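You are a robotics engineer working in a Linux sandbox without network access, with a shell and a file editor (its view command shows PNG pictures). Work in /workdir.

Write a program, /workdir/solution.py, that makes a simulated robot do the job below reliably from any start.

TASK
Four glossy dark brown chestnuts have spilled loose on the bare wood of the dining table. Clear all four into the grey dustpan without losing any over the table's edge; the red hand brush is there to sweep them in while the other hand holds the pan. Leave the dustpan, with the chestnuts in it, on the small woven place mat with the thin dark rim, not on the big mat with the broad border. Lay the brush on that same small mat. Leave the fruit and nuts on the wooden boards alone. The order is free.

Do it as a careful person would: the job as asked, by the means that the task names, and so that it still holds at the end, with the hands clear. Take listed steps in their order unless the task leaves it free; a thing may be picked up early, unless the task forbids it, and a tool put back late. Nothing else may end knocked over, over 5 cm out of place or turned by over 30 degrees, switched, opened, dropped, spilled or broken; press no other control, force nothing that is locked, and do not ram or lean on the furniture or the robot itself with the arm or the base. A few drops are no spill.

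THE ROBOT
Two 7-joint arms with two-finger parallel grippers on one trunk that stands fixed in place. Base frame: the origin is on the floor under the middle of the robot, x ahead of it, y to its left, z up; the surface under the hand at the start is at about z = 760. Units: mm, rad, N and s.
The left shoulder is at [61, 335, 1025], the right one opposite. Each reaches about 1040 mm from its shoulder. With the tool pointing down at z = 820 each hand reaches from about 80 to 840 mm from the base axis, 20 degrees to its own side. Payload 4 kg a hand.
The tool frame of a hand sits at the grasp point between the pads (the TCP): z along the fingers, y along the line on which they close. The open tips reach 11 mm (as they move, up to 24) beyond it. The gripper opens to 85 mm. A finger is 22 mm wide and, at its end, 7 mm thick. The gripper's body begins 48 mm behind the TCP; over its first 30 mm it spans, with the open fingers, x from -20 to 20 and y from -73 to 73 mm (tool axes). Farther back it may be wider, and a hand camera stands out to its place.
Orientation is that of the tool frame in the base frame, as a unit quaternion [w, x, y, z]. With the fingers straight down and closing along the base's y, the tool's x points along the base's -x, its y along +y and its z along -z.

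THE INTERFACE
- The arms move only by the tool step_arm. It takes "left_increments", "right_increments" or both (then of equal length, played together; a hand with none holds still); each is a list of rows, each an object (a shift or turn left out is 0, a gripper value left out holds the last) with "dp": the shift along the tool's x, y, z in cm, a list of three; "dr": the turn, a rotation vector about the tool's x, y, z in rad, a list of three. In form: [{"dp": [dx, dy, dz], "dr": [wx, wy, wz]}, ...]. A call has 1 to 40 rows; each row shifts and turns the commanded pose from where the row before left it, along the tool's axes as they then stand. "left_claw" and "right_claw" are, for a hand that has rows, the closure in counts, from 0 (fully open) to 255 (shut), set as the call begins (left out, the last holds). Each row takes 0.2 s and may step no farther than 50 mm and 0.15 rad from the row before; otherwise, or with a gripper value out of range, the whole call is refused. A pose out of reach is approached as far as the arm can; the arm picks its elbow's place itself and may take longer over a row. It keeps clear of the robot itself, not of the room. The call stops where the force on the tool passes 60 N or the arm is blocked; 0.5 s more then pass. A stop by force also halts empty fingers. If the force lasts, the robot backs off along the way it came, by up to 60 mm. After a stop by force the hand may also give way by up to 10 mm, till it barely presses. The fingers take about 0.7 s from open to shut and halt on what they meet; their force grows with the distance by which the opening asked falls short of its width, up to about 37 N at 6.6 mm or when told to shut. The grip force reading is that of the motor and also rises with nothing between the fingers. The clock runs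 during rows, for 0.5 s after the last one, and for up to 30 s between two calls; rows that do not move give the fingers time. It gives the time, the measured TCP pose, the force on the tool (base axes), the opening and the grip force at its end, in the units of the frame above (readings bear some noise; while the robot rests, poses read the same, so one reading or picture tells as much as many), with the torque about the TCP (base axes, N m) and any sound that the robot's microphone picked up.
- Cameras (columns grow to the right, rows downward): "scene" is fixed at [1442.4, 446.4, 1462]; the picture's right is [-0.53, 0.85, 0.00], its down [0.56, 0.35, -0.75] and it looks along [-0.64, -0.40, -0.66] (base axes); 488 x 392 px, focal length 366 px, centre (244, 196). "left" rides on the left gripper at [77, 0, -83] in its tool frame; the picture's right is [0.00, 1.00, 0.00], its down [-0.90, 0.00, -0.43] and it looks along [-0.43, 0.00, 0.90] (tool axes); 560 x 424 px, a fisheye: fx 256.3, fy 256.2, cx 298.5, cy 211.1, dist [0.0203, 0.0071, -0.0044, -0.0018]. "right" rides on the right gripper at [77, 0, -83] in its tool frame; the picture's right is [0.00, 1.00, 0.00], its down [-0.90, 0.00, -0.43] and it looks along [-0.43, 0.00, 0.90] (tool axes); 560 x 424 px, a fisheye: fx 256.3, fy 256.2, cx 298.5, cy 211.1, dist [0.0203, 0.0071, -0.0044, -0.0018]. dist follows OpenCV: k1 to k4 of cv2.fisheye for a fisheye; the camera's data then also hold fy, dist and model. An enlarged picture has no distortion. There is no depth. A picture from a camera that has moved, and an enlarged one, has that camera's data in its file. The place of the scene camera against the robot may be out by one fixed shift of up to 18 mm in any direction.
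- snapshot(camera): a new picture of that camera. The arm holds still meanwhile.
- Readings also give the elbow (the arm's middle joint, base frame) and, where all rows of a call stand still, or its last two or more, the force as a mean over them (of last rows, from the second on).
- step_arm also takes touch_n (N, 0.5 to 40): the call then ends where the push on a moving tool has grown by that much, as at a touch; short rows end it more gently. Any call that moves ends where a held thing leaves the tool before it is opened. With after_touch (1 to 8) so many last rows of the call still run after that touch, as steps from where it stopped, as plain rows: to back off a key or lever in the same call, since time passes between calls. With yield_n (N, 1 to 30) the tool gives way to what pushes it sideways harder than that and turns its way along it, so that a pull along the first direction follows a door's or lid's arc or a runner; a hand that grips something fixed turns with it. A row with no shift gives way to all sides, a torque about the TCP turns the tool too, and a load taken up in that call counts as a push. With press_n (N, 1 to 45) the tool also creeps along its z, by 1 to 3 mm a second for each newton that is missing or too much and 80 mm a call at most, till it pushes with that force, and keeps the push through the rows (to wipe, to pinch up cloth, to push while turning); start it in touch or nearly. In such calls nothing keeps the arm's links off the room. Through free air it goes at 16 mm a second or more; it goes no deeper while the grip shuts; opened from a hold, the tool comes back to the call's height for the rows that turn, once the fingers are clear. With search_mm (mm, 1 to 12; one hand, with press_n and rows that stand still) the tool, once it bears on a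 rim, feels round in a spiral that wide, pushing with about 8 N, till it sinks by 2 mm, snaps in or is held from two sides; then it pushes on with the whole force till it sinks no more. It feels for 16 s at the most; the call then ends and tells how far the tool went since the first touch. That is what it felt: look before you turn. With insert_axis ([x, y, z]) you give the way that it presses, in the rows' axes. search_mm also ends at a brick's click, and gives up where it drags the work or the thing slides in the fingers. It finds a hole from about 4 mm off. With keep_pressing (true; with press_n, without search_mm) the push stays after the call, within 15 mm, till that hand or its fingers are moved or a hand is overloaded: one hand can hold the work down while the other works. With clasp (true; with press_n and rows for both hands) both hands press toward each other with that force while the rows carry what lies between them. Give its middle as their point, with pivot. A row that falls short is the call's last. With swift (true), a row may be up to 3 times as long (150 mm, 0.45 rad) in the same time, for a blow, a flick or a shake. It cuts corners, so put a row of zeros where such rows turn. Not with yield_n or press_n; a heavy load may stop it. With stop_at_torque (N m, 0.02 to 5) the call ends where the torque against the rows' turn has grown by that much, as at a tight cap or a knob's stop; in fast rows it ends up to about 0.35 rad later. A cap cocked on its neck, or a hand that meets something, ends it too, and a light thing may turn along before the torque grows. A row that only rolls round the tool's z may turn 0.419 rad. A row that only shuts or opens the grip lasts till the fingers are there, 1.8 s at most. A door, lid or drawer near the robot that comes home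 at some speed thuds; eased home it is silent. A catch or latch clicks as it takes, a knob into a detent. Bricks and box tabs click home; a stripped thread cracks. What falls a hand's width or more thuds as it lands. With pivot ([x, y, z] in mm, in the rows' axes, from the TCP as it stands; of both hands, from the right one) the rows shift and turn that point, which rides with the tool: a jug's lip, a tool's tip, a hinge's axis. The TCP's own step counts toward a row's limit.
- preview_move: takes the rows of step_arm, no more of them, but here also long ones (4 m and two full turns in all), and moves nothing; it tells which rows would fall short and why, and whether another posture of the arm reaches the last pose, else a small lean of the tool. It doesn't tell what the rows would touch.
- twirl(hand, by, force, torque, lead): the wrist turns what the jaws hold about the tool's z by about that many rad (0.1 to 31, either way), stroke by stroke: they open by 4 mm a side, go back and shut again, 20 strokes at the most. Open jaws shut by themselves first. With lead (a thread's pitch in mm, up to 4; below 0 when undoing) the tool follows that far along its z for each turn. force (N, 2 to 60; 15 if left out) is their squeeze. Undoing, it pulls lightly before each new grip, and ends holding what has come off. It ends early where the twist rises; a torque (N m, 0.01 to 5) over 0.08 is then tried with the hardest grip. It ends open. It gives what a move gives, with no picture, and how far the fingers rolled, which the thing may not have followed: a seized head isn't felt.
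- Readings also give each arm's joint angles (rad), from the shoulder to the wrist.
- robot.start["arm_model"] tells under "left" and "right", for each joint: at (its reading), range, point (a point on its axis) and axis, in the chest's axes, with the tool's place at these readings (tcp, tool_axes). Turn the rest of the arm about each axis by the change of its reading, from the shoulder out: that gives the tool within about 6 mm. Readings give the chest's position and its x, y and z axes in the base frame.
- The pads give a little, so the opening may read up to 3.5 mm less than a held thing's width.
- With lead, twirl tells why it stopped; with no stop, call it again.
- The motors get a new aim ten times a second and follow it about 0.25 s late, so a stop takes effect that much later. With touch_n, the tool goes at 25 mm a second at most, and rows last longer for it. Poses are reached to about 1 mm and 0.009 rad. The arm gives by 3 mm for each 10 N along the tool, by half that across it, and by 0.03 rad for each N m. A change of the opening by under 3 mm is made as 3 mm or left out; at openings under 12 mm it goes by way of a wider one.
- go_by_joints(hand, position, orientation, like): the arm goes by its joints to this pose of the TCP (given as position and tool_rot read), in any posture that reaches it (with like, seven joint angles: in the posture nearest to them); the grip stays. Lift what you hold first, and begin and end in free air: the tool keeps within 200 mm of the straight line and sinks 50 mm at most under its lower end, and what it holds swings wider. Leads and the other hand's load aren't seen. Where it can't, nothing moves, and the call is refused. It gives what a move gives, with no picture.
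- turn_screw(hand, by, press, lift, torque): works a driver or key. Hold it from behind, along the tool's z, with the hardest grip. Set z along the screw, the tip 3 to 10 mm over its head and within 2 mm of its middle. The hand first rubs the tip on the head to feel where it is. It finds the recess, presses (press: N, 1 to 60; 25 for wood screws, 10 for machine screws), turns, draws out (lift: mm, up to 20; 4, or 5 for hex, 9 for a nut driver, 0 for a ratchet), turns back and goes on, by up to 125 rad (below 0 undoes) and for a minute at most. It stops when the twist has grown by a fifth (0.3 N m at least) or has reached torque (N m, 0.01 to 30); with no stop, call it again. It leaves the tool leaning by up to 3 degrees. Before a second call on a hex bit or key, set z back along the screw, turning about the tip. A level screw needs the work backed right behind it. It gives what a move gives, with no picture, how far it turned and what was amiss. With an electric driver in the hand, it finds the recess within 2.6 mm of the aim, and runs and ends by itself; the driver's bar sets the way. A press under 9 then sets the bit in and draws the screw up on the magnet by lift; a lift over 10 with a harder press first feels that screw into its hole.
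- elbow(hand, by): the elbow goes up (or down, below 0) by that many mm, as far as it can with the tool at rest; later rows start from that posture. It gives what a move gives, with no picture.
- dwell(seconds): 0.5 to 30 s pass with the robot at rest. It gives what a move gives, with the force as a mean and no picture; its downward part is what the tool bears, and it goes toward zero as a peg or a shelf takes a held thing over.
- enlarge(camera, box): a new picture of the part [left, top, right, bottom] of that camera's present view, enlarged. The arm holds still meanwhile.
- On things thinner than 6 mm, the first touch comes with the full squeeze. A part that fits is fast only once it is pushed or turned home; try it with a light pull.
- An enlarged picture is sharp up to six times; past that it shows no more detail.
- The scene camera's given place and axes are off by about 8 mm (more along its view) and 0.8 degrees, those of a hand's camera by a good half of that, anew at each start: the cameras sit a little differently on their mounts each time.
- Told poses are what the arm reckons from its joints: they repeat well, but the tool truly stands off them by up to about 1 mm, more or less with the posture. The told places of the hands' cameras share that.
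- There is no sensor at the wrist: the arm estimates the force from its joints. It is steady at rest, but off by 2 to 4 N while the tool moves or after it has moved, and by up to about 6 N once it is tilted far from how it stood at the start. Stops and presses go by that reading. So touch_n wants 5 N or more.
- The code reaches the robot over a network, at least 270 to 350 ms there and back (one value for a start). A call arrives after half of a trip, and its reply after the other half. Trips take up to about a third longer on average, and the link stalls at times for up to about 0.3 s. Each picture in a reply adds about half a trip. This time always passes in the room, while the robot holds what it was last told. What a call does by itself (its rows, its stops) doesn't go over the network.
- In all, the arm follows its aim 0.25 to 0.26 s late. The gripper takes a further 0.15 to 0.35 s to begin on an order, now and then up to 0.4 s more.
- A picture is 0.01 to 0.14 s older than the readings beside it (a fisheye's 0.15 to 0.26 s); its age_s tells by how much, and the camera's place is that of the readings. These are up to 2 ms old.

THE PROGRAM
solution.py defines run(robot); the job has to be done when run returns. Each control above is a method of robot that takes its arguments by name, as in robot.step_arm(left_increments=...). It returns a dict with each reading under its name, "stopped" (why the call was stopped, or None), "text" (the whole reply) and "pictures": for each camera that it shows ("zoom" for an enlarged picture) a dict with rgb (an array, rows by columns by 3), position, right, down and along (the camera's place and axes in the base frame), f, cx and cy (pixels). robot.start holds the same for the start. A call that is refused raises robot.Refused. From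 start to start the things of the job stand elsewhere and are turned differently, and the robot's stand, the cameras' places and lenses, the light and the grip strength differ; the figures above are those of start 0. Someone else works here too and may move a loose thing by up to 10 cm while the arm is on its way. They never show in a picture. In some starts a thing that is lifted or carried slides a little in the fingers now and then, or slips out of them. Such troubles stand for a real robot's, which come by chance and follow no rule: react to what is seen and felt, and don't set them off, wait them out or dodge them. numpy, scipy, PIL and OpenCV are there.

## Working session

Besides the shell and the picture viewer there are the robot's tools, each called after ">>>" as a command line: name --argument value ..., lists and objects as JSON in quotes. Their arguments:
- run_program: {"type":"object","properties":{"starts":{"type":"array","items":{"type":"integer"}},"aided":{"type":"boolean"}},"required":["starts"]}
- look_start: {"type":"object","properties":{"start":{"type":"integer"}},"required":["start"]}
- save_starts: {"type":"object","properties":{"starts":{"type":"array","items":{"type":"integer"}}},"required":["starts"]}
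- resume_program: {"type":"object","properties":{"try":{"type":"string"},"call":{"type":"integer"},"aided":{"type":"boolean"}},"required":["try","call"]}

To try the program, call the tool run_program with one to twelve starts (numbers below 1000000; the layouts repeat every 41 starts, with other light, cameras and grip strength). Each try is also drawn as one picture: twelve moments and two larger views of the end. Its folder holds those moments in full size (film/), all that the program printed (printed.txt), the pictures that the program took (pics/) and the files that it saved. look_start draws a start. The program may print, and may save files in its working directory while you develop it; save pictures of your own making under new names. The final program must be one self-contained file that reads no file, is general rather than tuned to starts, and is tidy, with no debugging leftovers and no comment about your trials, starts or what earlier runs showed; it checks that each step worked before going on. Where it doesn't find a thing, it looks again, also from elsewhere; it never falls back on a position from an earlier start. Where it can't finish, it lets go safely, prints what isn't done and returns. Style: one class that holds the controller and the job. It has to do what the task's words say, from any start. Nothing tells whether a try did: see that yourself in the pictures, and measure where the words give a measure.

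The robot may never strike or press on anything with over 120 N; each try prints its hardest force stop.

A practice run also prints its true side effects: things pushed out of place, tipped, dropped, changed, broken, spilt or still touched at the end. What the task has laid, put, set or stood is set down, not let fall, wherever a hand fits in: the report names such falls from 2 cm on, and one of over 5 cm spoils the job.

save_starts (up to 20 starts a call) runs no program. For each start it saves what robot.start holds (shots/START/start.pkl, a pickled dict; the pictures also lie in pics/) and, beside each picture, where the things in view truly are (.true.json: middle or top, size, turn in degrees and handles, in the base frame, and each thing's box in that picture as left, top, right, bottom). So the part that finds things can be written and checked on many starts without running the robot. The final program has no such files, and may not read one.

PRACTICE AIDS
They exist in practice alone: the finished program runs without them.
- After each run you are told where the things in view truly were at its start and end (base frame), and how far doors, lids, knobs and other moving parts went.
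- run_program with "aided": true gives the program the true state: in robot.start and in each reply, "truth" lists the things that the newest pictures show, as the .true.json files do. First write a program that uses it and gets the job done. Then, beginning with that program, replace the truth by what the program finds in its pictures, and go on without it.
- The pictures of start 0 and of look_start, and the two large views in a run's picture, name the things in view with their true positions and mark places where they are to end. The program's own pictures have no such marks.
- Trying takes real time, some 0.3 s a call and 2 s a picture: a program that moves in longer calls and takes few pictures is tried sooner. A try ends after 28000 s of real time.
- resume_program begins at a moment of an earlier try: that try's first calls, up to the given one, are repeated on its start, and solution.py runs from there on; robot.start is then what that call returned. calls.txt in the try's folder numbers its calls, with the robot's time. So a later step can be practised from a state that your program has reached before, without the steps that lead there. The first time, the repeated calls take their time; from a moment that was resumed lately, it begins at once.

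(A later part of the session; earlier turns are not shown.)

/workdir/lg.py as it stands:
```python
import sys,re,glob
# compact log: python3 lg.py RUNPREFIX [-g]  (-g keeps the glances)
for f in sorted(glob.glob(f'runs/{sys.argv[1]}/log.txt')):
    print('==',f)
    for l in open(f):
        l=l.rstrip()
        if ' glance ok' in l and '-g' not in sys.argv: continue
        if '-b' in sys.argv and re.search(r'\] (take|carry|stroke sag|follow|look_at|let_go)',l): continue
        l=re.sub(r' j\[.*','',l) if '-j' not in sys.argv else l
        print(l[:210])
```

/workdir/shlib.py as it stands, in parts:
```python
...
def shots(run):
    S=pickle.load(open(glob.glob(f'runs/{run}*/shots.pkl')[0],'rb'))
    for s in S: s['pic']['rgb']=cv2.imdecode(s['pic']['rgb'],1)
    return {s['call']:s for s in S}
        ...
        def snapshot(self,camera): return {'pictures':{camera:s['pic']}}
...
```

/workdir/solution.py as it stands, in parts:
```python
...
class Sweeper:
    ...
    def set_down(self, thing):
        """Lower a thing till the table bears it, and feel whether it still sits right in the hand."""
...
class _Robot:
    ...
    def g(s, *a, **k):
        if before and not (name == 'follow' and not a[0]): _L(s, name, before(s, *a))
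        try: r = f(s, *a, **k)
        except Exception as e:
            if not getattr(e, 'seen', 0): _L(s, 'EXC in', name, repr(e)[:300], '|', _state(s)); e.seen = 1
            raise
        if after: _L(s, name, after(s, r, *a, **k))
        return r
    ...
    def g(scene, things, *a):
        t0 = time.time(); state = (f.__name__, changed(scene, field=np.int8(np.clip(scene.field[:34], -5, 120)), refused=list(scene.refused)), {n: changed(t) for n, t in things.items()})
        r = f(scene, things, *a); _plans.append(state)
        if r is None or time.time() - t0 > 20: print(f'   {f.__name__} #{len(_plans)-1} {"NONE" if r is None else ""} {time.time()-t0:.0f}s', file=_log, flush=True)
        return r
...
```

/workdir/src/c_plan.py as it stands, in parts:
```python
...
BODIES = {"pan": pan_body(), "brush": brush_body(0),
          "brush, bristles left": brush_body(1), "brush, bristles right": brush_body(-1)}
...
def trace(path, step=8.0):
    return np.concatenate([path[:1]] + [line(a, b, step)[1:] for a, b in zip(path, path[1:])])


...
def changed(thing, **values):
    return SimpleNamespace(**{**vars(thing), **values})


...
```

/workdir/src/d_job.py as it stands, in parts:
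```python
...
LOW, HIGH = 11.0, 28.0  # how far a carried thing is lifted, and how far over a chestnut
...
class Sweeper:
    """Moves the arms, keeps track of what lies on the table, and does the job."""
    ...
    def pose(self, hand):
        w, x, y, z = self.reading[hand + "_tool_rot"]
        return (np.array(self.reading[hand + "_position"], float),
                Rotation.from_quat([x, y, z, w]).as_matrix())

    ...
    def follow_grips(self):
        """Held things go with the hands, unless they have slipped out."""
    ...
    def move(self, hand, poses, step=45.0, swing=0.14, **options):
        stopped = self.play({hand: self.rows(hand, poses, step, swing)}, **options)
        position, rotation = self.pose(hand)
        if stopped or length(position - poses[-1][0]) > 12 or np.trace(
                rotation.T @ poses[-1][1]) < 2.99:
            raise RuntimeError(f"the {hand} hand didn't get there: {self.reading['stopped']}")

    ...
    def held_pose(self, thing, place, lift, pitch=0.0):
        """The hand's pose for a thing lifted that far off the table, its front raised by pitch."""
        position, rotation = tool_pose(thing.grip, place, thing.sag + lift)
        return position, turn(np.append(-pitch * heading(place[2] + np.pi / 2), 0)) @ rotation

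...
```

```bash
cd /workdir && sed -n 315,360p src/c_plan.py; python3 lg.py '015_start1057' | cut -c1-220 | head -120
```

```text
                total = costs[number, near] + end_cost(grip, nodes[near], is_end[near])
                best = min(best, (total.min(), len(stages), number, near[total.argmin()]))
        stages.append((parents, costs.argmin(0)))
        arrival = costs.min(0) + rest
    if not np.isfinite(best[0]):
        return None

    _, last, number, node = best
    legs = []
    for stage in range(last, -1, -1):
        number = number if stage == last else stages[stage][1][node]
        parents, path = stages[stage][0][number], [node]
        while parents[path[-1]] != count:
            path.append(parents[path[-1]])
        node = path[-1]
        legs.insert(0, SimpleNamespace(grip=grips[number], leave=stage < last, path=straighten(
            space, thing, grips[number], nodes[path[::-1]])))
    return legs


def changed(thing, **values):
    return SimpleNamespace(**{**vars(thing), **values})


def after(things, legs):
    """The things as they will be after these legs."""
    things = dict(things)
    for leg in legs:
        things[leg.grip.name] = changed(things[leg.grip.name], place=leg.path[-1],
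                                        grip=None if leg.leave else changed(leg.grip))
    return things


def free_grips(thing, other):
    """Grips by a hand that doesn't hold the other thing, and that spare the thing's load."""
    return [grip for grip in BODIES[thing.look].grips
            if not (other and other.grip and other.grip.hand == grip.hand)
            and (length(thing.load - grip.point[:2]) > 50 * (grip.width < 10)).all()]


def plan_bring(scene, things, name, goals):
    """Legs that bring a thing to its goal, the other one making way or freeing its hand."""
    thing, other, goal = things[name], things[OTHER[name]], goals[name]

    def arrived(grip, _, is_end):
        fits = goal.grip is None or same_grip(grip, goal.grip)
== runs/015_start1057/log.txt
[36 c19] survey pan(883,-264,86) brush(819,-20,-180) nuts (570,-178) (700,-308) (770,-478) (700,-420) load  mat(866,231,0) edge(540,2,0)
[36 c19] follow b.p.Pb
[51 c20] take brush:r(30, 0)-0.4(819,-20,-180)
[80 c33] carry brush (725,-25,-135)(625,-325,-105)(625,-425,-90) sag 1.0
[84 c35] take pan:r(20, 121)+0.4(883,-264,86)
[128 c48] carry pan (850,-150,30)(800,-125,15) sag -1.1
[168 c51] take pan:l(-85, 0)+0.75(801,-124,15)
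[203 c64] carry pan (740,-66,-90) sag -0.4
[203 c64] take brush:r(-45, 0)+0.3(624,-425,-90)
[235 c77] carry brush (680,-530,0) sag 0.3
[235 c79] stroke IN 3 cost 306 (680,-530,0)->(680,-163,0)
[265 c88] carry brush (679,-293,0) sag 0.5
[265 c88] stroke sag 0.5
[265 c90] follow Pb
[280 c96] carry pan (700,100,-90) sag 0.3
[292 c101] carry brush (520,-242,90) sag -8.1
[303 c107] carry brush (625,-250,75) sag 0.8
[308 c109] follow b
[308 c109] take brush:r(-45, 0)+0.3(626,-250,75)
[337 c122] carry brush (520,-242,90) sag -10.1
[347 c128] carry brush (625,-250,75) sag -0.4
[352 c130] follow b
[352 c130] take brush:r(-45, 0)+0.3(625,-251,75)
[378 c143] carry brush (517,-245,90) sag -9.2
[389 c149] carry brush (625,-250,75) sag 0.5
[394 c151] follow b
[394 c151] take brush:r(-45, 0)+0.3(626,-251,75)
[421 c164] carry brush (517,-272,90) sag -9.8
[432 c170] carry brush (625,-275,75) sag -0.3
[437 c172] follow b
[437 c172] take brush:r(-45, 0)+0.3(626,-276,75)
[463 c185] carry brush (517,-245,90) sag -10.2
[474 c191] carry brush (625,-250,75) sag 0.9
[479 c193] follow b
[479 c193] take brush:r(-45, 0)+0.3(625,-250,75)
[505 c206] carry brush (517,-245,90) sag -11.1
[516 c212] carry brush (625,-250,75) sag -0.6
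[521 c214] follow b
[521 c214] take brush:r(-45, 0)+0.3(625,-250,75)
[547 c227] carry brush (517,-245,90) sag -10.3
[558 c233] carry brush (625,-250,75) sag -0.4
[563 c235] follow b
[563 c235] take brush:r(-45, 0)+0.3(625,-250,75)
[589 c248] carry brush (520,-245,90) sag -10.5
[599 c254] carry brush (625,-250,75) sag 1.2
[604 c256] follow b
[604 c256] take brush:r(-45, 0)+0.3(626,-249,75)
[610 c260] glance CHANGED  (1042,-355) load (75,27) (75,-61) (70,-36) Ebrush(-5,1,0.2 z799 t0) Enuts 8
[610 c260] follow Pb
[631 c267] carry pan (750,100,-90)(775,100,-75)(850,0,-60) sag 0.1
[631 c267] take brush:r(-45, 0)+0.7(624,-249,75)
[665 c280] carry brush (850,-425,30)(900,-425,0)(998,-422,15) sag -1.3
[665 c282] stroke gather 1 cost 1101 (998,-422,15)->(965,-299,15)
[685 c290] carry brush (973,-327,15) sag -1.1
[685 c290] stroke sag -1.1
[685 c292] follow b
[695 c297] carry brush (980,-344,30) sag -1.2
[695 c299] stroke IN 1 cost 258 (980,-344,30)->(847,-115,30)
[721 c308] carry brush (912,-227,30) sag -1.2
[721 c308] stroke sag -1.2
[721 c310] follow P.b.
[737 c315] carry pan (926,231,0) sag -0.1
[760 c323] carry brush (675,125,90)(676,231,90) sag -0.4
[765 c325] let_go
[796 c344] survey pan(928,232,0) brush(678,238,90) nuts  load (62,35) (75,-50) (87,18) (62,-27) mat(866,231,0) edge(540,2,0)
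[796 c344] END real 3587s pictures 61 mem 498 go_by_joints 264 snapshot 414 step_arm 2618 preview_move 107
```

```bash
cd /workdir && cat lg.py shlib.py; ls runs | tail -20; ls runs/015_start1036; free -m
```

```text
import sys,re,glob
# compact log: python3 lg.py RUNPREFIX [-g]  (-g keeps the glances)
for f in sorted(glob.glob(f'runs/{sys.argv[1]}/log.txt')):
    print('==',f)
    for l in open(f):
        l=l.rstrip()
        if ' glance ok' in l and '-g' not in sys.argv: continue
        if '-b' in sys.argv and re.search(r'\] (take|carry|stroke sag|follow|look_at|let_go)',l): continue
        l=re.sub(r' j\[.*','',l) if '-j' not in sys.argv else l
        print(l[:210])
import sys,time,pickle,glob,os,gzip
from svlib import crop,draw,tr,montage,show,q2m
exec(''.join(open(f'src/{n}.py').read() for n in ('a_head','b_vision','c_plan','d_job')))
np.set_printoptions(precision=1,suppress=True,linewidth=200)
def shots(run):
    S=pickle.load(open(glob.glob(f'runs/{run}*/shots.pkl')[0],'rb'))
    for s in S: s['pic']['rgb']=cv2.imdecode(s['pic']['rgb'],1)
    return {s['call']:s for s in S}
def view_of(s):
    class R:
        start=s['reading']
        def snapshot(self,camera): return {'pictures':{camera:s['pic']}}
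    return Sweeper(R()).view(s['hand'])
def true(s,n): return [np.array([*t['centre'][:2],np.radians(t['yaw'])]) for t in s['truth'] if t['name']=={'pan':'dustpan','brush':'hand brush'}.get(n,n) and 'centre' in t]
def pics(S,calls,sc=0.8,cols=3):
    montage([S[c]['pic']['rgb'][...,::-1] for c in calls],cols,'tmp/m1.png',scale=sc,labels=[f"{c} {S[c]['hand']}" for c in calls])
def ps(p): return f"({p[0]:.0f},{p[1]:.0f},{np.degrees(wrap(p[2])):.0f})"
011_start7
011_start9
012_start13
013_start2
014_start0
014_start12
014_start17
014_start22
015_start1026
015_start1028
015_start1029
015_start1032
015_start1033
015_start1036
015_start1044
015_start1046
015_start1049
015_start1057
015_start1059
015_start1064
calls.txt
film
film.png
log.txt
moves.txt
pics
plans.pkl.gz
printed.txt
shots.pkl
solution.py
               total        used        free      shared  buff/cache   available
Mem:            3984         350        3458          13         398        3634
Swap:              0           0           0
```

```bash
cd /workdir && python3 - <<'E'
from shlib import *
S=shots('015_start1057')
for c,s in S.items():
    if c>85 and c<300: print(c,s['hand'],[(np.round(t['centre']).tolist()) for t in s['truth'] if t['name']=='chestnut' and 'centre' in t], [(np.round(t['centre']).tolist(),round(t['yaw']),t.get('tilt')) for t in s['truth'] if t['name']=='hand brush' and 'centre' in t])
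E
awk '$1>=232 && $1<=262' runs/015_start1057/moves.txt | cut -c1-170
```

```text
89 left [[569.0, -176.0, 769.0], [686.0, -135.0, 774.0], [712.0, -129.0, 778.0], [772.0, -135.0, 774.0]] [([684.0, -294.0, 799.0], 0, 1)]
90 right [[569.0, -176.0, 769.0], [686.0, -135.0, 774.0], [712.0, -129.0, 778.0], [772.0, -135.0, 774.0]] [([684.0, -294.0, 799.0], 0, 1)]
113 right [[569.0, -176.0, 769.0], [646.0, 31.0, 777.0], [667.0, 45.0, 781.0], [732.0, 31.0, 777.0]] [([627.0, -245.0, 799.0], 75, 0)]
117 right [[569.0, -176.0, 769.0], [646.0, 31.0, 777.0], [667.0, 45.0, 781.0], [732.0, 31.0, 777.0]] [([626.0, -245.0, 799.0], 75, 0)]
134 right [[571.0, -176.0, 769.0], [646.0, 31.0, 777.0], [667.0, 45.0, 781.0], [732.0, 31.0, 777.0]] [([627.0, -245.0, 799.0], 75, 0)]
138 right [[571.0, -176.0, 769.0], [646.0, 31.0, 777.0], [667.0, 45.0, 781.0], [732.0, 31.0, 777.0]] [([626.0, -245.0, 799.0], 75, 0)]
155 right [[571.0, -176.0, 769.0], [646.0, 31.0, 777.0], [667.0, 45.0, 781.0], [732.0, 31.0, 777.0]] [([626.0, -246.0, 799.0], 75, 0)]
159 right [[571.0, -176.0, 769.0], [646.0, 31.0, 777.0], [667.0, 45.0, 781.0], [732.0, 31.0, 777.0]] [([626.0, -246.0, 799.0], 75, 0)]
176 right [[571.0, -176.0, 769.0], [646.0, 31.0, 777.0], [667.0, 45.0, 781.0], [732.0, 31.0, 777.0]] [([628.0, -267.0, 799.0], 75, 0)]
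180 right [[571.0, -176.0, 769.0], [646.0, 31.0, 777.0], [667.0, 45.0, 781.0], [732.0, 31.0, 777.0]] [([628.0, -267.0, 799.0], 75, 0)]
197 right [[571.0, -176.0, 769.0], [646.0, 31.0, 777.0], [667.0, 45.0, 781.0], [732.0, 31.0, 777.0]] [([625.0, -248.0, 799.0], 75, 0)]
201 right [[571.0, -176.0, 769.0], [646.0, 31.0, 777.0], [667.0, 45.0, 781.0], [732.0, 31.0, 777.0]] [([625.0, -247.0, 799.0], 75, 0)]
218 right [[573.0, -177.0, 769.0], [646.0, 31.0, 777.0], [667.0, 45.0, 781.0], [732.0, 31.0, 777.0]] [([626.0, -245.0, 799.0], 75, 0)]
222 right [[573.0, -177.0, 769.0], [646.0, 31.0, 777.0], [667.0, 45.0, 781.0], [732.0, 31.0, 777.0]] [([625.0, -244.0, 799.0], 75, 0)]
239 right [[573.0, -177.0, 769.0], [646.0, 31.0, 777.0], [667.0, 45.0, 781.0], [732.0, 31.0, 777.0]] [([627.0, -241.0, 799.0], 75, 0)]
243 right [[573.0, -177.0, 769.0], [646.0, 31.0, 777.0], [667.0, 45.0, 781.0], [732.0, 30.0, 777.0]] [([627.0, -241.0, 799.0], 75, 0)]
260 right [[1050.0, -353.0, 769.0], [646.0, 31.0, 777.0], [667.0, 45.0, 781.0], [732.0, 30.0, 777.0]] [([626.0, -244.0, 799.0], 75, 0)]
271 right [[1050.0, -353.0, 769.0], [837.0, -90.0, 775.0], [848.0, -68.0, 779.0], [912.0, -46.0, 776.0]] [([626.0, -244.0, 799.0], 75, 0)]
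275 right [[1050.0, -353.0, 769.0], [837.0, -90.0, 775.0], [848.0, -68.0, 779.0], [912.0, -46.0, 776.0]] [([626.0, -244.0, 799.0], 75, 0)]
281 left [[1050.0, -353.0, 769.0], [837.0, -89.0, 775.0], [848.0, -68.0, 779.0], [912.0, -46.0, 776.0]] [([1003.0, -421.0, 799.0], 15, 0)]
282 right [[1050.0, -353.0, 769.0], [837.0, -89.0, 775.0], [848.0, -68.0, 780.0], [912.0, -46.0, 776.0]] [([1003.0, -421.0, 799.0], 15, 0)]
291 left [[1023.0, -257.0, 769.0], [837.0, -90.0, 775.0], [848.0, -68.0, 779.0], [912.0, -46.0, 776.0]] [([977.0, -326.0, 799.0], 15, 0)]
292 right [[1023.0, -257.0, 769.0], [837.0, -90.0, 775.0], [848.0, -68.0, 779.0], [912.0, -46.0, 776.0]] [([977.0, -326.0, 799.0], 15, 0)]
298 left [[1023.0, -257.0, 769.0], [837.0, -90.0, 775.0], [848.0, -68.0, 779.0], [912.0, -46.0, 776.0]] [([984.0, -341.0, 799.0], 30, 0)]
299 right [[1023.0, -257.0, 769.0], [837.0, -90.0, 775.0], [848.0, -68.0, 779.0], [912.0, -46.0, 776.0]] [([984.0, -341.0, 799.0], 30, 0)]
232 556.3 r7.1 right 12 6 [613.8, -293.8, 821.6] F [-0.3, -0.8, -1.5] [-0.17, -0.09, -0.08] 22.0 stopped in row 4 (right hand): the force on the to
233 558.0 r7.1 right 11 6 [613.5, -293.9, 821.6] F [-0.3, -0.9, -1.7] [-0.14, -0.14, -0.08] 21.6 stopped in row 4 (right hand): the force on the to
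234 560.6 r10.1 right 5  [613.3, -293.1, 821.3] F [-0.2, -0.8, -0.5] [-0.02, -0.18, -0.06] 61.6 
235 563.0 r8.8 right 7  [612.9, -294.3, 1020.4] F [0.1, -0.4, -1.0] [-0.1, -0.15, 0.06] 61.6 
237 566.5 r5.4 right 2  [604.9, -325.7, 976.9] F [-1.3, -0.2, -1.0] [0.16, -0.44, 0.05] 61.6 
238 568.5 r7.2 right 5  [605.0, -325.7, 977.0] F [-1.2, -0.3, -1.0] [0.15, -0.42, 0.06] 61.6 
240 571.1 r7.8 right 4  [612.6, -291.1, 876.0] F [0.0, -1.7, -1.5] [0.4, -0.2, 0.14] 61.6 
241 574.5 r12.7 right 12 8 [613.3, -290.2, 822.6] F [-0.7, -0.6, -0.7] [0.05, -0.2, 0.09] 61.6 
242 577.2 r10.2 right 5  [613.5, -290.2, 822.9] F [-0.8, -0.7, -0.7] [0.07, -0.26, 0.04] 22.0 
245 580.7 r8.7 right 5  [613.0, -290.3, 850.2] F [-0.8, -1.9, -3.1] [0.04, -0.29, 0.09] 22.0 
246 583.5 r11.6 right 9  [519.8, -290.2, 849.8] F [-0.8, -0.9, -2.6] [-0.27, -0.2, -0.11] 22.0 
247 585.4 r7.2 right 4  [519.7, -289.9, 833.4] F [-0.9, -1.5, -2.8] [-0.18, -0.31, 0.02] 22.0 
248 588.8 r13.3 right 12 6 [519.8, -290.2, 811.5] F [0.3, -0.9, -3.5] [0.08, -0.11, 0.03] 22.0 
250 591.4 r8.7 right 5  [519.5, -290.2, 839.6] F [-0.3, -1.8, -3.5] [-0.09, -0.21, 0.0] 22.0 
251 594.2 r12.2 right 9  [613.6, -293.0, 839.5] F [0.3, -1.4, -2.2] [0.12, -0.2, 0.12] 22.0 
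252 596.0 r8.3 right 4  [613.6, -292.8, 822.8] F [1.0, -0.9, -1.8] [0.06, -0.15, 0.12] 22.0 
253 597.7 r7.2 right 12 6 [613.6, -293.2, 822.8] F [0.6, -1.0, -2.4] [-0.11, 0.01, 0.1] 22.0 stopped in row 4 (right hand): the force on the to
254 599.4 r7.1 right 12 6 [614.2, -292.8, 823.2] F [-0.2, -1.0, -3.3] [0.21, -0.18, 0.0] 22.0 stopped in row 3 (right hand): the force on the to
255 602.0 r10.3 right 5  [613.8, -292.7, 823.0] F [-0.5, -1.1, -1.4] [0.15, -0.18, -0.12] 62.4 
256 604.5 r10.5 right 7  [613.8, -292.0, 1020.3] F [-0.6, -1.3, -0.5] [0.03, -0.22, -0.14] 62.4 
258 608.0 r5.5 right 2  [605.5, -324.5, 976.8] F [-0.2, -0.7, -0.6] [-0.15, -0.21, -0.02] 62.4 
259 610.0 r7.1 right 5  [605.6, -324.4, 976.8] F [-0.3, -0.5, -0.5] [-0.22, -0.23, -0.04] 62.4 
261 613.9 r11.9 right 4  [605.5, -324.1, 1020.4] F [-0.9, -0.5, 0.6] [-0.03, -0.23, 0.07] 62.4 
```

```bash
cd /workdir && python3 lg.py '015_start1036' -g | cut -c1-200 | sed -n '30,80p'; awk '$2>=365 && $2<=470' runs/015_start1036/moves.txt | cut -c1-150
```

```text
[278 c102] stroke IN 1 cost 632 (531,-361,-15)->(605,-83,-15)
[306 c111] carry brush (573,-208,-15) sag 0.1
[306 c111] stroke sag 0.1
[306 c113] glance ok  (735,-550) load (70,-39) (44,0) (73,0) Epan(-3,-0,0.2 z794 t1) Ebrush(7,0,-0.1 z799 t0) Enuts 8
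[306 c113] follow bP
[323 c118] carry brush (645,-603,0) sag 0.2
[335 c123] carry pan (705,-218,-90) sag -1.0
[335 c125] glance ok  (735,-540) load (42,-7) (74,-44) (74,-4) Epan(-3,-1,0.2 z792 t0) Ebrush(7,0,-0.1 z799 t0) Enuts 7
[335 c125] stroke IN 1 cost 626 (645,-603,0)->(645,-316,0)
[362 c134] carry brush (646,-445,0) sag 0.2
[362 c134] stroke sag 0.2
[362 c136] glance ok   load (67,-42) (34,-4) (62,31) (69,1) Epan(-3,-1,0.2 z792 t0) Ebrush(7,-0,-0.0 z799 t0) Enuts
[362 c136] follow P.b.
[386 c142] carry pan (914,206,0) sag -0.5
[414 c151] carry brush (650,175,75)(664,226,75) sag -0.7
[422 c153] let_go
[455 c172] survey pan(973,306,-25) brush(665,229,75) nuts  load (67,22) (69,-41) (44,-5) (69,-13) mat(934,351,154) edge(540,4,0)
[455 c172] follow B.
[467 c173] take brush:l(-45, 0)+0.3(665,229,75)
[478 c177] glance ok   load (67,22) (69,-41) (44,-5) (69,-13) Ebrush(0,-1,0.4 z800 t3) Enuts
[486 c181] glance ok   load (67,22) (69,-41) (44,-5) (69,-13) Ebrush(0,0,-0.4 z800 t3) Enuts
[499 c187] carry brush (732,438,64) sag 5.0
[504 c189] let_go
[537 c208] survey pan(973,306,-25) brush(735,438,64) nuts  load (67,22) (68,-44) (42,-6) (68,-10) mat(934,351,154) edge(540,4,0)
[537 c208] END real 2502s pictures 58 mem 496 go_by_joints 250 snapshot 185 step_arm 1211 preview_move 73
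138 368.0 r8.1 left 3  [706.0, -133.4, 813.3] F [-0.2, 2.2, -1.3] [0.36, -0.21, -0.23] 22.0 
139 377.8 r46.0 left 40  [809.7, 180.0, 814.5] F [-0.1, -2.3, -3.3] [0.19, 0.22, 0.34] 22.0 
140 380.8 r15.3 left 5  [828.4, 206.5, 815.1] F [0.4, -1.7, -2.5] [0.16, 0.46, 0.26] 22.0 
141 382.8 r9.4 left 3  [829.6, 206.3, 814.7] F [-0.1, -1.7, -0.3] [0.29, 0.32, 0.14] 22.0 
142 385.6 r13.4 left 11 6 [830.8, 206.1, 806.5] F [-1.1, -1.8, 1.7] [0.32, -0.08, 0.13] 22.0 stopped in row 9 (left hand): the force on the too
143 389.1 r12.4 left 5  [828.5, 207.2, 804.5] F [-0.6, -1.5, 0.4] [0.23, -0.11, 0.31] 61.6 
144 391.5 r7.6 left 7  [828.5, 207.6, 1020.7] F [-0.5, -3.0, 1.1] [0.54, 0.07, 0.51] 61.6 
147 399.2 r5.0 right 3  [600.6, -445.5, 833.3] F [-0.9, 1.3, -3.1] [-0.13, 0.27, -0.26] 22.0 
148 409.1 r37.9 right 40  [650.2, 183.8, 835.1] F [-0.4, 1.0, 0.9] [-0.01, 0.13, -0.19] 22.0 
149 410.3 r4.7 right 1  [650.6, 184.1, 834.9] F [0.0, 0.4, -1.0] [0.31, 0.03, -0.07] 22.0 
150 411.9 r6.6 right 2  [651.3, 183.6, 833.6] F [-0.7, 1.1, 1.4] [0.04, -0.15, -0.16] 22.0 
151 414.5 r11.7 right 11 6 [651.3, 183.8, 824.3] F [0.7, 0.3, -1.2] [0.13, -0.03, -0.01] 22.0 stopped in row 8 (right hand): the force on the to
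152 417.1 r8.6 right 5  [650.2, 183.5, 824.0] F [0.4, 0.4, 0.9] [0.01, -0.03, 0.01] 61.9 
153 421.5 r11.5 right 7  [601.8, 147.4, 1020.2] F [1.7, 0.3, 0.0] [0.09, 0.29, -0.01] 61.9 
158 434.3 r7.0 left 9  [458.6, 0.1, 1120.1] F [0.0, -0.1, 1.3] [0.12, -0.08, -0.3] 61.6 
161 438.9 r7.1 left 6  [534.6, -205.7, 1121.0] F [-0.8, -0.2, 1.3] [0.23, -0.15, -0.02] 61.6 
164 444.4 r9.6 left 11  [759.3, 155.5, 1119.5] F [-0.6, -1.8, 0.9] [0.25, -0.01, -0.04] 61.6 
167 450.3 r8.9 left 12  [722.5, 614.6, 1120.9] F [-0.5, -1.7, -0.5] [0.25, 0.18, -0.04] 61.6 
170 454.6 r6.7 left 8  [439.2, 689.9, 1120.8] F [-1.4, -2.5, -0.5] [0.44, -0.15, 0.06] 61.6 
```

```bash
cd /workdir && cat > scan_slide.py <<'E'
import re,glob,sys
for f in sorted(glob.glob(f'runs/{sys.argv[1]}/log.txt')):
    out={'pan':'','brush':''}
    for l in open(f):
        m=re.search(r'\] take (\w+):',l)
        if m: out[m.group(1)]+=' |'
        for n,x,y,a,z,t in re.findall(r'E(pan|brush)\((-?\d+),(-?\d+),(-?[\d.]+) z(\d+) t(\w+)\)',l):
            out[n]+=f' {int(x)},{int(y)},{round(float(a))}'+(f't{t}' if t not in '01' else '')
    print(f[5:-8]); [print('  ',n[0],re.sub(r'( \S+)(\1)+(?= |$)',r'\1',o)[:260]) for n,o in out.items()]
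E
python3 scan_slide.py '01[345]*'; sed -n '145,152p' runs/015_start1036/calls.txt | cut -c1-200
```

```text
013_start2
   p  | 4,-5,0 2,0,0 | 0,-1,0 -1,0,0 | -3,0,0 -3,-1,0 | -1,-1,-1 -2,0,0
   b  | 1,0,1 1,1,0 | 7,-4,0 8,-1,-1 7,-1,0 | -9,3,0 -8,0,0 -9,1,0 -9,0,0 | 4,-2,0 4,0,0
014_start0
   p  | 6,-3,0 4,1,0 | -1,2,0 -2,1,0 0,1,0 -1,1,0 -1,0,0 -1,1,0
   b  | 3,-4,0 3,0,0t2 | 4,4,0 3,0,0 | 1,4,0 1,0,0 0,0,0 1,1,0 0,0,0 1,0,0 1,1,0 -1,0,0 0,0,0
014_start12
   p  | 2,-5,1 3,-1,0 | 4,7,0 4,1,0 4,0,0 | 4,7,0 3,0,0 3,1,0 | 4,5,-1 3,1,0
   b  | 2,-2,0 2,0,0 2,1,0 2,0,0 | 3,-4,0 2,0,0 1,0,0 2,0,0 | 5,-3,0 4,-1,0 4,1,0 5,0,0
014_start17
   p  | 9,-5,1 8,1,0 | -9,2,1 -8,0,0 -9,1,0 -8,0,0 -8,1,0 -9,0,0 -8,0,0 -9,0,0 -7,0,0 -8,0,0 -8,1,0
   b  | -3,3,0 -4,1,1 | -4,4,0 -4,0,0 -3,0,0 -4,0,0 -4,-1,0 -5,-1,0 -4,1,0 -3,1,0 -4,0,0 -3,-1,0 | 4,-6,0 3,1,0 3,0,0 3,1,0 3,0,0t2 2,0,0t2 3,-1,0t2
014_start22
   p  | 0,-2,1 -1,-1,0 | -4,2,1 -3,0,0 -3,1,0 -4,0,0 -3,0,0 | -5,2,0 -6,0,0 -5,0,0 -6,1,0 -5,1,0 -5,0,0 | 0,2,0 0,0,1
   b  | 4,3,0 4,0,0 | -1,1,0 -1,0,0 -1,-1,0 -1,0,0 -1,-1,0 0,0,0 -1,1,0t5 -2,0,0t5 -1,-1,0t4 -2,-1,0t4 | -1,1,0 1,0,0 | 0,4,0 0,1,0 | 4,2,0 4,0,0 5,0,0 4,-1,0 3,0,0 6,0,0 6,1,0 6,0,0
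015_start1026
   p  | 7,-1,0 7,0,0 | 2,0,0 1,0,0 1,-1,0 0,0,0 1,0,0 0,0,0 1,0,0
   b  | 2,-3,0 3,0,0 | 0,3,-1 0,0,0 1,0,0 0,-1,0 0,0,0
015_start1028
   p  | 0,4,0 1,0,0 | 5,2,0 4,1,1 4,0,0 4,1,0 4,0,0
   b  | -3,0,0 -3,-1,0 | 2,0,0 3,0,0 2,1,0 2,0,0 2,1,0 3,-1,0 2,0,0 3,1,0 2,1,0 3,1,0
015_start1029
   p  | 1,0,0 1,-1,0 | -1,-2,0 -3,0,0 -2,0,0
   b  | 3,1,0 2,0,1 | -5,-3,0 -4,-1,0 | 0,-3,0 1,-2,0 1,0,0 2,0,0 1,0,0t2 1,0,0
015_start1032
   p  | 3,1,0 4,0,0 | -8,3,0 -8,0,0 -9,0,0 -9,1,0 -9,0,0
   b  | 5,1,0 5,0,0 | 4,1,0 4,0,0 3,-1,0 3,0,0 4,0,0 3,0,0 4,0,0 3,1,0 3,0,0 4,0,0 3,0,0 4,0,0
015_start1033
   p  | 6,6,0 6,0,0 | -4,-8,0 -5,0,0 -6,0,0 -6,-1,0 -5,-1,0 -5,0,0 -6,0,0
   b  | 5,7,0 5,0,1t3 | 1,-6,0 1,0,0 0,-1,0 0,0,0 1,0,0 0,0,0
015_start1036
   p  | -4,-4,1 -5,0,0 | -3,-1,0 -3,0,0 -3,-1,0 -3,0,0 -3,-1,0
   b  | -6,-4,0 -6,0,0 | 9,3,1 7,0,0 7,-1,0 7,0,0 | 0,-1,0t3 0,0,0t3
015_start1044
   p  |
   b  | 4,2,0 4,-1,0
015_start1046
   p  |
   b  | 4,3,-1 5,0,0 | -2,-2,0 -2,0,-1 | -3,-3,0 -4,0,0 | -2,-21,5t173 |
015_start1049
   p 
   b  | 0,-2,0 1,-1,-1
015_start1057
   p  | -10,0,0 -12,0,0 | 5,2,0 4,1,1 4,0,0
   b  | 8,-2,0 9,0,-1t2 | -4,3,0 -5,0,0 -6,0,0 -5,0,0 | -6,1,0 -6,0,0 | -3,1,0 -3,0,0 | -9,1,0 -9,0,0 | -2,1,0 | -5,1,0 -6,0,0 | -9,1,0 -9,0,0 | -7,1,0 -6,0,0 | -5,1,0 | -4,0,0 -5,0,0 -4,-1,0 -5,0,0
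015_start1059
   p  | 1,-6,0 -1,-1,0 | 1,2,0 0,0,0 0,-1,0 0,0,0
   b  | 2,-4,0 2,-1,0 | 2,-4,0 2,-1,0 2,-1,-1 3,-1,-1 1,-1,0 1,0,0 3,0,0 3,-1,0
015_start1064
   p  | 5,-1,0 4,0,0 | -3,2,1 -3,0,0 -2,1,0 -3,0,0 -2,0,0
   b  | 2,-2,0 2,-1,0t2 | -4,4,0 -4,1,0 | -3,2,0 -3,0,0 -3,-1,0 -3,0,0 -3,1,0 -4,0,0 -4,-1,0
145 397.1 s go_by_joints
146 397.6 s preview_move
147 399.2 s step_arm
148 409.1 s step_arm
149 410.3 s step_arm
150 411.9 s step_arm
151 414.5 s step_arm
152 417.1 s step_arm
```

```bash
cd /workdir && cat src/a_head.py src/b_vision.py src/c_plan.py src/d_job.py > solution.py && cat >> solution.py <<'E'


def run(robot):
    s = Sweeper(robot)
    grip = [g for g in BODIES["brush"].grips if g.hand == "right" and g.point[0] == -45 and g.yaw == 0 and g.tilt == 0.3][0]
    p, r = s.pose("right"); print(p, np.degrees(np.arccos(-r[2, 2])))
    grip = changed(grip, tilt=min((0.3, 0.7), key=lambda t: abs(t - np.arccos(-r[2, 2]))))
    thing = SimpleNamespace(look="brush", place=None, grip=grip, sag=0.2, load=np.zeros((0, 2)))
    s.things = {"brush": thing}; s.follow_grips()
    places = trace(np.array([thing.place, (650, 175, np.radians(75)), (664, 226, np.radians(75))]), 18.0)
    poses = [s.held_pose(thing, place, LOW, 0.01) for place in places]
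    def show():
        o = robot.snapshot(camera="scene")
        print(s.reading["time_s"], s.reading["right_position"], s.reading["right_ft_force"], [(t["name"][:9], np.round(t["centre"], 1).tolist(), t["yaw"], t.get("tilt")) for t in o["truth"] if "centre" in t and (t["name"] in ("hand brush", "dustpan") or "mat" in t["name"] and t["centre"][1] < 600)])
    show()
    for a, b in ((0, 18), (18, 23), (23, 27), (27, 31), (31, 35), (35, 50)):
        s.move("right", poses[a:b]); show(); robot.snapshot(camera="right")
E
python3 -c "import ast;ast.parse(open('solution.py').read())"
```

```text
(no output)
```

>>> resume_program --try "runs/015_start1036" --call 147 --aided true

```text
start 1036: the program ran to its end; ended at 422 s after 19 calls; force stops 0; side effects: mat was pushed out of place; hand brush is still touched; picture: runs/016_start1036/film.png
truly, at the start (base frame, mm): chestnut middle [721.0, -180.0, 769.0], turned 45.0 degrees; dustpan top [950.0, -210.0, 765.0], turned 180.0 degrees; chestnut middle [783.0, -287.0, 770.0], turned -99.0 degrees; chestnut middle [599.0, -319.0, 769.0], turned 122.0 degrees; chestnut middle [729.0, -544.0, 769.0], turned 61.0 degrees; dustpan middle [988.0, -210.0, 792.0], turned 180.0 degrees; bamboo place mat middle [860.0, 230.0, 762.0], turned 90.0 degrees; hand brush middle [965.0, -8.0, 799.0], turned 173.0 degrees
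truly, at the end (base frame, mm): chestnut middle [989.0, 214.0, 777.0], turned 134.0 degrees; dustpan top [967.0, 258.0, 768.0], turned -8.0 degrees; chestnut middle [965.0, 253.0, 777.0], turned -29.0 degrees; chestnut middle [996.0, 250.0, 777.0], turned -117.0 degrees; chestnut middle [997.0, 282.0, 777.0], turned 176.0 degrees; dustpan middle [930.0, 264.0, 795.0], turned -8.0 degrees; bamboo place mat middle [876.0, 296.0, 762.0], turned 82.0 degrees; hand brush middle [662.0, 219.0, 808.0], turned 75.0 degrees
truly, parts that move: torch spark button slides from 0 (shut) to 4 (open) mm: -0 at the start, -0 to -0 on the way, -0 at the end; torch gas valve turns from 0 (shut) to 90 (open) degrees: 0 at the start, 0 to 0 on the way, 0 at the end
[ 600.6 -445.8  833.5] 17.49268840218616
399.2 [600.6, -445.8, 833.5] [-0.9, 1.3, -3.1] [('dustpan', [919.0, 206.0, 795.0], 0.0, 0), ('bamboo pl', [860.0, 230.0, 762.0], 90.0, 0), ('hand brus', [639.0, -445.0, 810.0], 0.0, 0)]
404.4 [611.2, -177.6, 833.3] [1.0, 0.3, -0.2] [('dustpan', [919.0, 206.0, 795.0], 0.0, 0), ('bamboo pl', [860.0, 230.0, 762.0], 90.0, 0), ('hand brus', [643.0, -156.0, 808.0], 35.0, 4)]
408.3 [615.6, -98.2, 833.2] [1.2, 0.2, 0.3] [('dustpan', [919.0, 206.0, 795.0], 0.0, 0), ('bamboo pl', [860.0, 230.0, 762.0], 90.0, 0), ('hand brus', [642.0, -71.0, 808.0], 46.0, 4)]
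411.1 [622.9, -33.9, 832.9] [4.1, -0.7, -0.5] [('dustpan', [924.0, 241.0, 795.0], -5.0, 0), ('bamboo pl', [869.0, 271.0, 762.0], 84.0, 0), ('hand brus', [645.0, -4.0, 807.0], 54.0, 4)]
414.1 [628.1, 31.1, 833.4] [0.4, 0.9, -0.2] [('dustpan', [930.0, 264.0, 795.0], -8.0, 0), ('bamboo pl', [876.0, 296.0, 762.0], 82.0, 0), ('hand brus', [646.0, 65.0, 808.0], 63.0, 3)]
416.9 [635.3, 98.4, 833.1] [2.4, 1.6, 0.4] [('dustpan', [930.0, 264.0, 795.0], -8.0, 0), ('bamboo pl', [876.0, 296.0, 762.0], 82.0, 0), ('hand brus', [648.0, 134.0, 808.0], 71.0, 3)]
420.6 [653.0, 181.5, 833.5] [0.2, 1.6, -0.4] [('dustpan', [930.0, 264.0, 795.0], -8.0, 0), ('bamboo pl', [876.0, 296.0, 762.0], 82.0, 0), ('hand brus', [663.0, 218.0, 809.0], 75.0, 3)]
```

```bash
cd /workdir && tail -22 solution.py | head -5 && python3 - <<'E'
s=open('solution.py').read()
s=s.replace("poses = [s.held_pose(thing, place, LOW, 0.01) for place in places]","poses = [s.held_pose(thing, place, 28, 0.1) for place in places]")
s=s.replace("""    show()
    for a, b in ((0, 18), (18, 23), (23, 27), (27, 31), (31, 35), (35, 50)):""","""    show(); robot.snapshot(camera="right")
    for a, b in ((0, 1), (1, 18), (18, 31), (31, 50)):""")
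s=s.replace("""(t["name"] in ("hand brush", "dustpan") or""","""(t["name"] in ("hand brush",) or""")
s+="""    s.scene = SimpleNamespace(mat=np.array([860, 230, 0.0]), nuts=np.zeros((0, 2)))
    s.set_down(thing); print(thing.sag); show(); robot.snapshot(camera="right")
"""
open('solution.py','w').write(s)
E
python3 lg.py '014_start22' -g | grep -n -B6 -A3 't5' | cut -c1-190 | head -30
```

```text
        print("Not done: " + "; ".join(self.undone() or ["the end wasn't checked"]) + ".")


def run(robot):
    Sweeper(robot).run()
29-[242 c102] stroke IN 1 cost 548 (728,78,15)->(681,255,15)
30-[261 c108] stroke sag 0.9
31-[261 c110] glance ok  (530,322) (432,400) load (70,-37) (80,-1) Epan(-3,-0,-0.1 z792 t0) Ebrush(-0,-0,-0.0 z799 t0) Enuts 14 3
32-[261 c110] follow Pb
33-[277 c116] carry pan (600,500,-45)(500,600,-45) sag 3.1
34-[289 c121] carry brush (600,225,90)(502,222,105) sag -5.2
35:[289 c123] glance ok  (542,325) (432,402) load (82,-2) (71,-37) Epan(-3,0,0.2 z795 t1) Ebrush(-1,1,0.2 z795 t5) Enuts 2 6
36-[289 c123] stroke gather 1 cost 1378 (502,222,105)->(625,255,105)
37-[306 c130] stroke sag -0.4
38:[306 c132] glance ok  (430,400) (625,342) load (82,-2) (71,-37) Epan(-3,0,0.2 z795 t1) Ebrush(-2,-0,0.0 z800 t5) Enuts 3 2
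39-[306 c132] follow bP
40-[318 c137] carry brush (650,250,60)(626,282,30) sag -0.3
41-[327 c142] carry pan (538,554,-60) sag 2.4
```

>>> resume_program --try "runs/015_start1036" --call 147 --aided true

```text
start 1036: the program ran to its end; ended at 423 s after 18 calls; force stops 0; side effects: hand brush is still touched; picture: runs/017_start1036/film.png
truly, at the start (base frame, mm): chestnut middle [721.0, -180.0, 769.0], turned 45.0 degrees; dustpan top [950.0, -210.0, 765.0], turned 180.0 degrees; chestnut middle [783.0, -287.0, 770.0], turned -99.0 degrees; chestnut middle [599.0, -319.0, 769.0], turned 122.0 degrees; chestnut middle [729.0, -544.0, 769.0], turned 61.0 degrees; dustpan middle [988.0, -210.0, 792.0], turned 180.0 degrees; bamboo place mat middle [860.0, 230.0, 762.0], turned 90.0 degrees; hand brush middle [965.0, -8.0, 799.0], turned 173.0 degrees
truly, at the end (base frame, mm): chestnut middle [985.0, 166.0, 777.0], turned 141.0 degrees; dustpan top [957.0, 206.0, 768.0], turned 0.0 degrees; chestnut middle [955.0, 201.0, 777.0], turned -21.0 degrees; chestnut middle [986.0, 202.0, 777.0], turned -109.0 degrees; chestnut middle [983.0, 234.0, 777.0], turned -175.0 degrees; dustpan middle [919.0, 206.0, 795.0], turned 0.0 degrees; bamboo place mat middle [860.0, 230.0, 762.0], turned 90.0 degrees; hand brush middle [663.0, 221.0, 802.0], turned 75.0 degrees; seat cushion middle [755.0, 440.0, 476.0]
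truly, parts that move: torch spark button slides from 0 (shut) to 4 (open) mm: -0 at the start, -0 to -0 on the way, -0 at the end; torch gas valve turns from 0 (shut) to 90 (open) degrees: 0 at the start, 0 to 0 on the way, 0 at the end
[ 600.6 -445.8  833.5] 17.49268840218616
399.2 [600.6, -445.8, 833.5] [-0.9, 1.3, -3.1] [('bamboo pl', [860.0, 230.0, 762.0], 90.0, 0), ('hand brus', [639.0, -445.0, 810.0], 0.0, 0)]
401.6 [600.2, -445.2, 850.1] [3.0, 2.2, -1.4] [('bamboo pl', [860.0, 230.0, 762.0], 90.0, 0), ('hand brus', [641.0, -445.0, 830.0], 0.0, 5)]
407.3 [611.2, -178.3, 850.4] [1.1, -0.6, -1.5] [('bamboo pl', [860.0, 230.0, 762.0], 90.0, 0), ('hand brus', [644.0, -155.0, 831.0], 35.0, 5)]
412.0 [628.7, 31.2, 850.2] [-0.3, 0.9, -0.8] [('bamboo pl', [860.0, 230.0, 762.0], 90.0, 0), ('hand brus', [647.0, 67.0, 831.0], 62.0, 5)]
415.9 [652.2, 182.2, 849.2] [0.1, 1.5, 0.3] [('bamboo pl', [860.0, 230.0, 762.0], 90.0, 0), ('hand brus', [662.0, 221.0, 829.0], 75.0, 5)]
0.2999999999999545
422.2 [652.9, 183.5, 825.3] [-1.0, 0.8, 0.2] [('bamboo pl', [860.0, 230.0, 762.0], 90.0, 0), ('hand brus', [663.0, 221.0, 802.0], 75.0, 0)]
```

```bash
cd /workdir && ls runs/016_start1036/pics runs/017_start1036/pics | tr '\n' ' '; python3 - <<'E'
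from shlib import *
import glob
a=sorted(glob.glob('runs/016_start1036/pics/*.png')); b=sorted(glob.glob('runs/017_start1036/pics/*.png'))
sc=[f for f in a if 'scene' in f]; ra=[f for f in a if 'right' in f]; rb=[f for f in b if 'right' in f]
fs=[sc[-7],sc[-6],ra[-6],rb[-6],rb[-4],rb[-1]]
ims=[cv2.resize(cv2.imread(f),(560,424)) for f in fs]
cv2.imwrite('tmp/m1.png',np.vstack([np.hstack(ims[:3]),np.hstack(ims[3:])])); print(fs)
E
```

```text
runs/016_start1036/pics: 181_scene.json 181_scene.png 183_scene.json 183_scene.png 184_right.json 184_right.png 186_scene.json 186_scene.png 187_right.json 187_right.png 189_scene.json 189_scene.png 190_right.json 190_right.png 192_scene.json 192_scene.png 193_right.json 193_right.png 195_scene.json 195_scene.png 196_right.json 196_right.png 198_scene.json 198_scene.png 199_right.json 199_right.png  runs/017_start1036/pics: 181_scene.json 181_scene.png 182_right.json 182_right.png 184_scene.json 184_scene.png 185_right.json 185_right.png 187_scene.json 187_scene.png 188_right.json 188_right.png 190_scene.json 190_scene.png 191_right.json 191_right.png 193_scene.json 193_scene.png 194_right.json 194_right.png 197_scene.json 197_scene.png 198_right.json 198_right.png ['runs/016_start1036/pics/181_scene.png', 'runs/016_start1036/pics/183_scene.png', 'runs/016_start1036/pics/184_right.png', 'runs/017_start1036/pics/182_right.png', 'runs/017_start1036/pics/188_right.png', 'runs/017_start1036/pics/198_right.png']
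```

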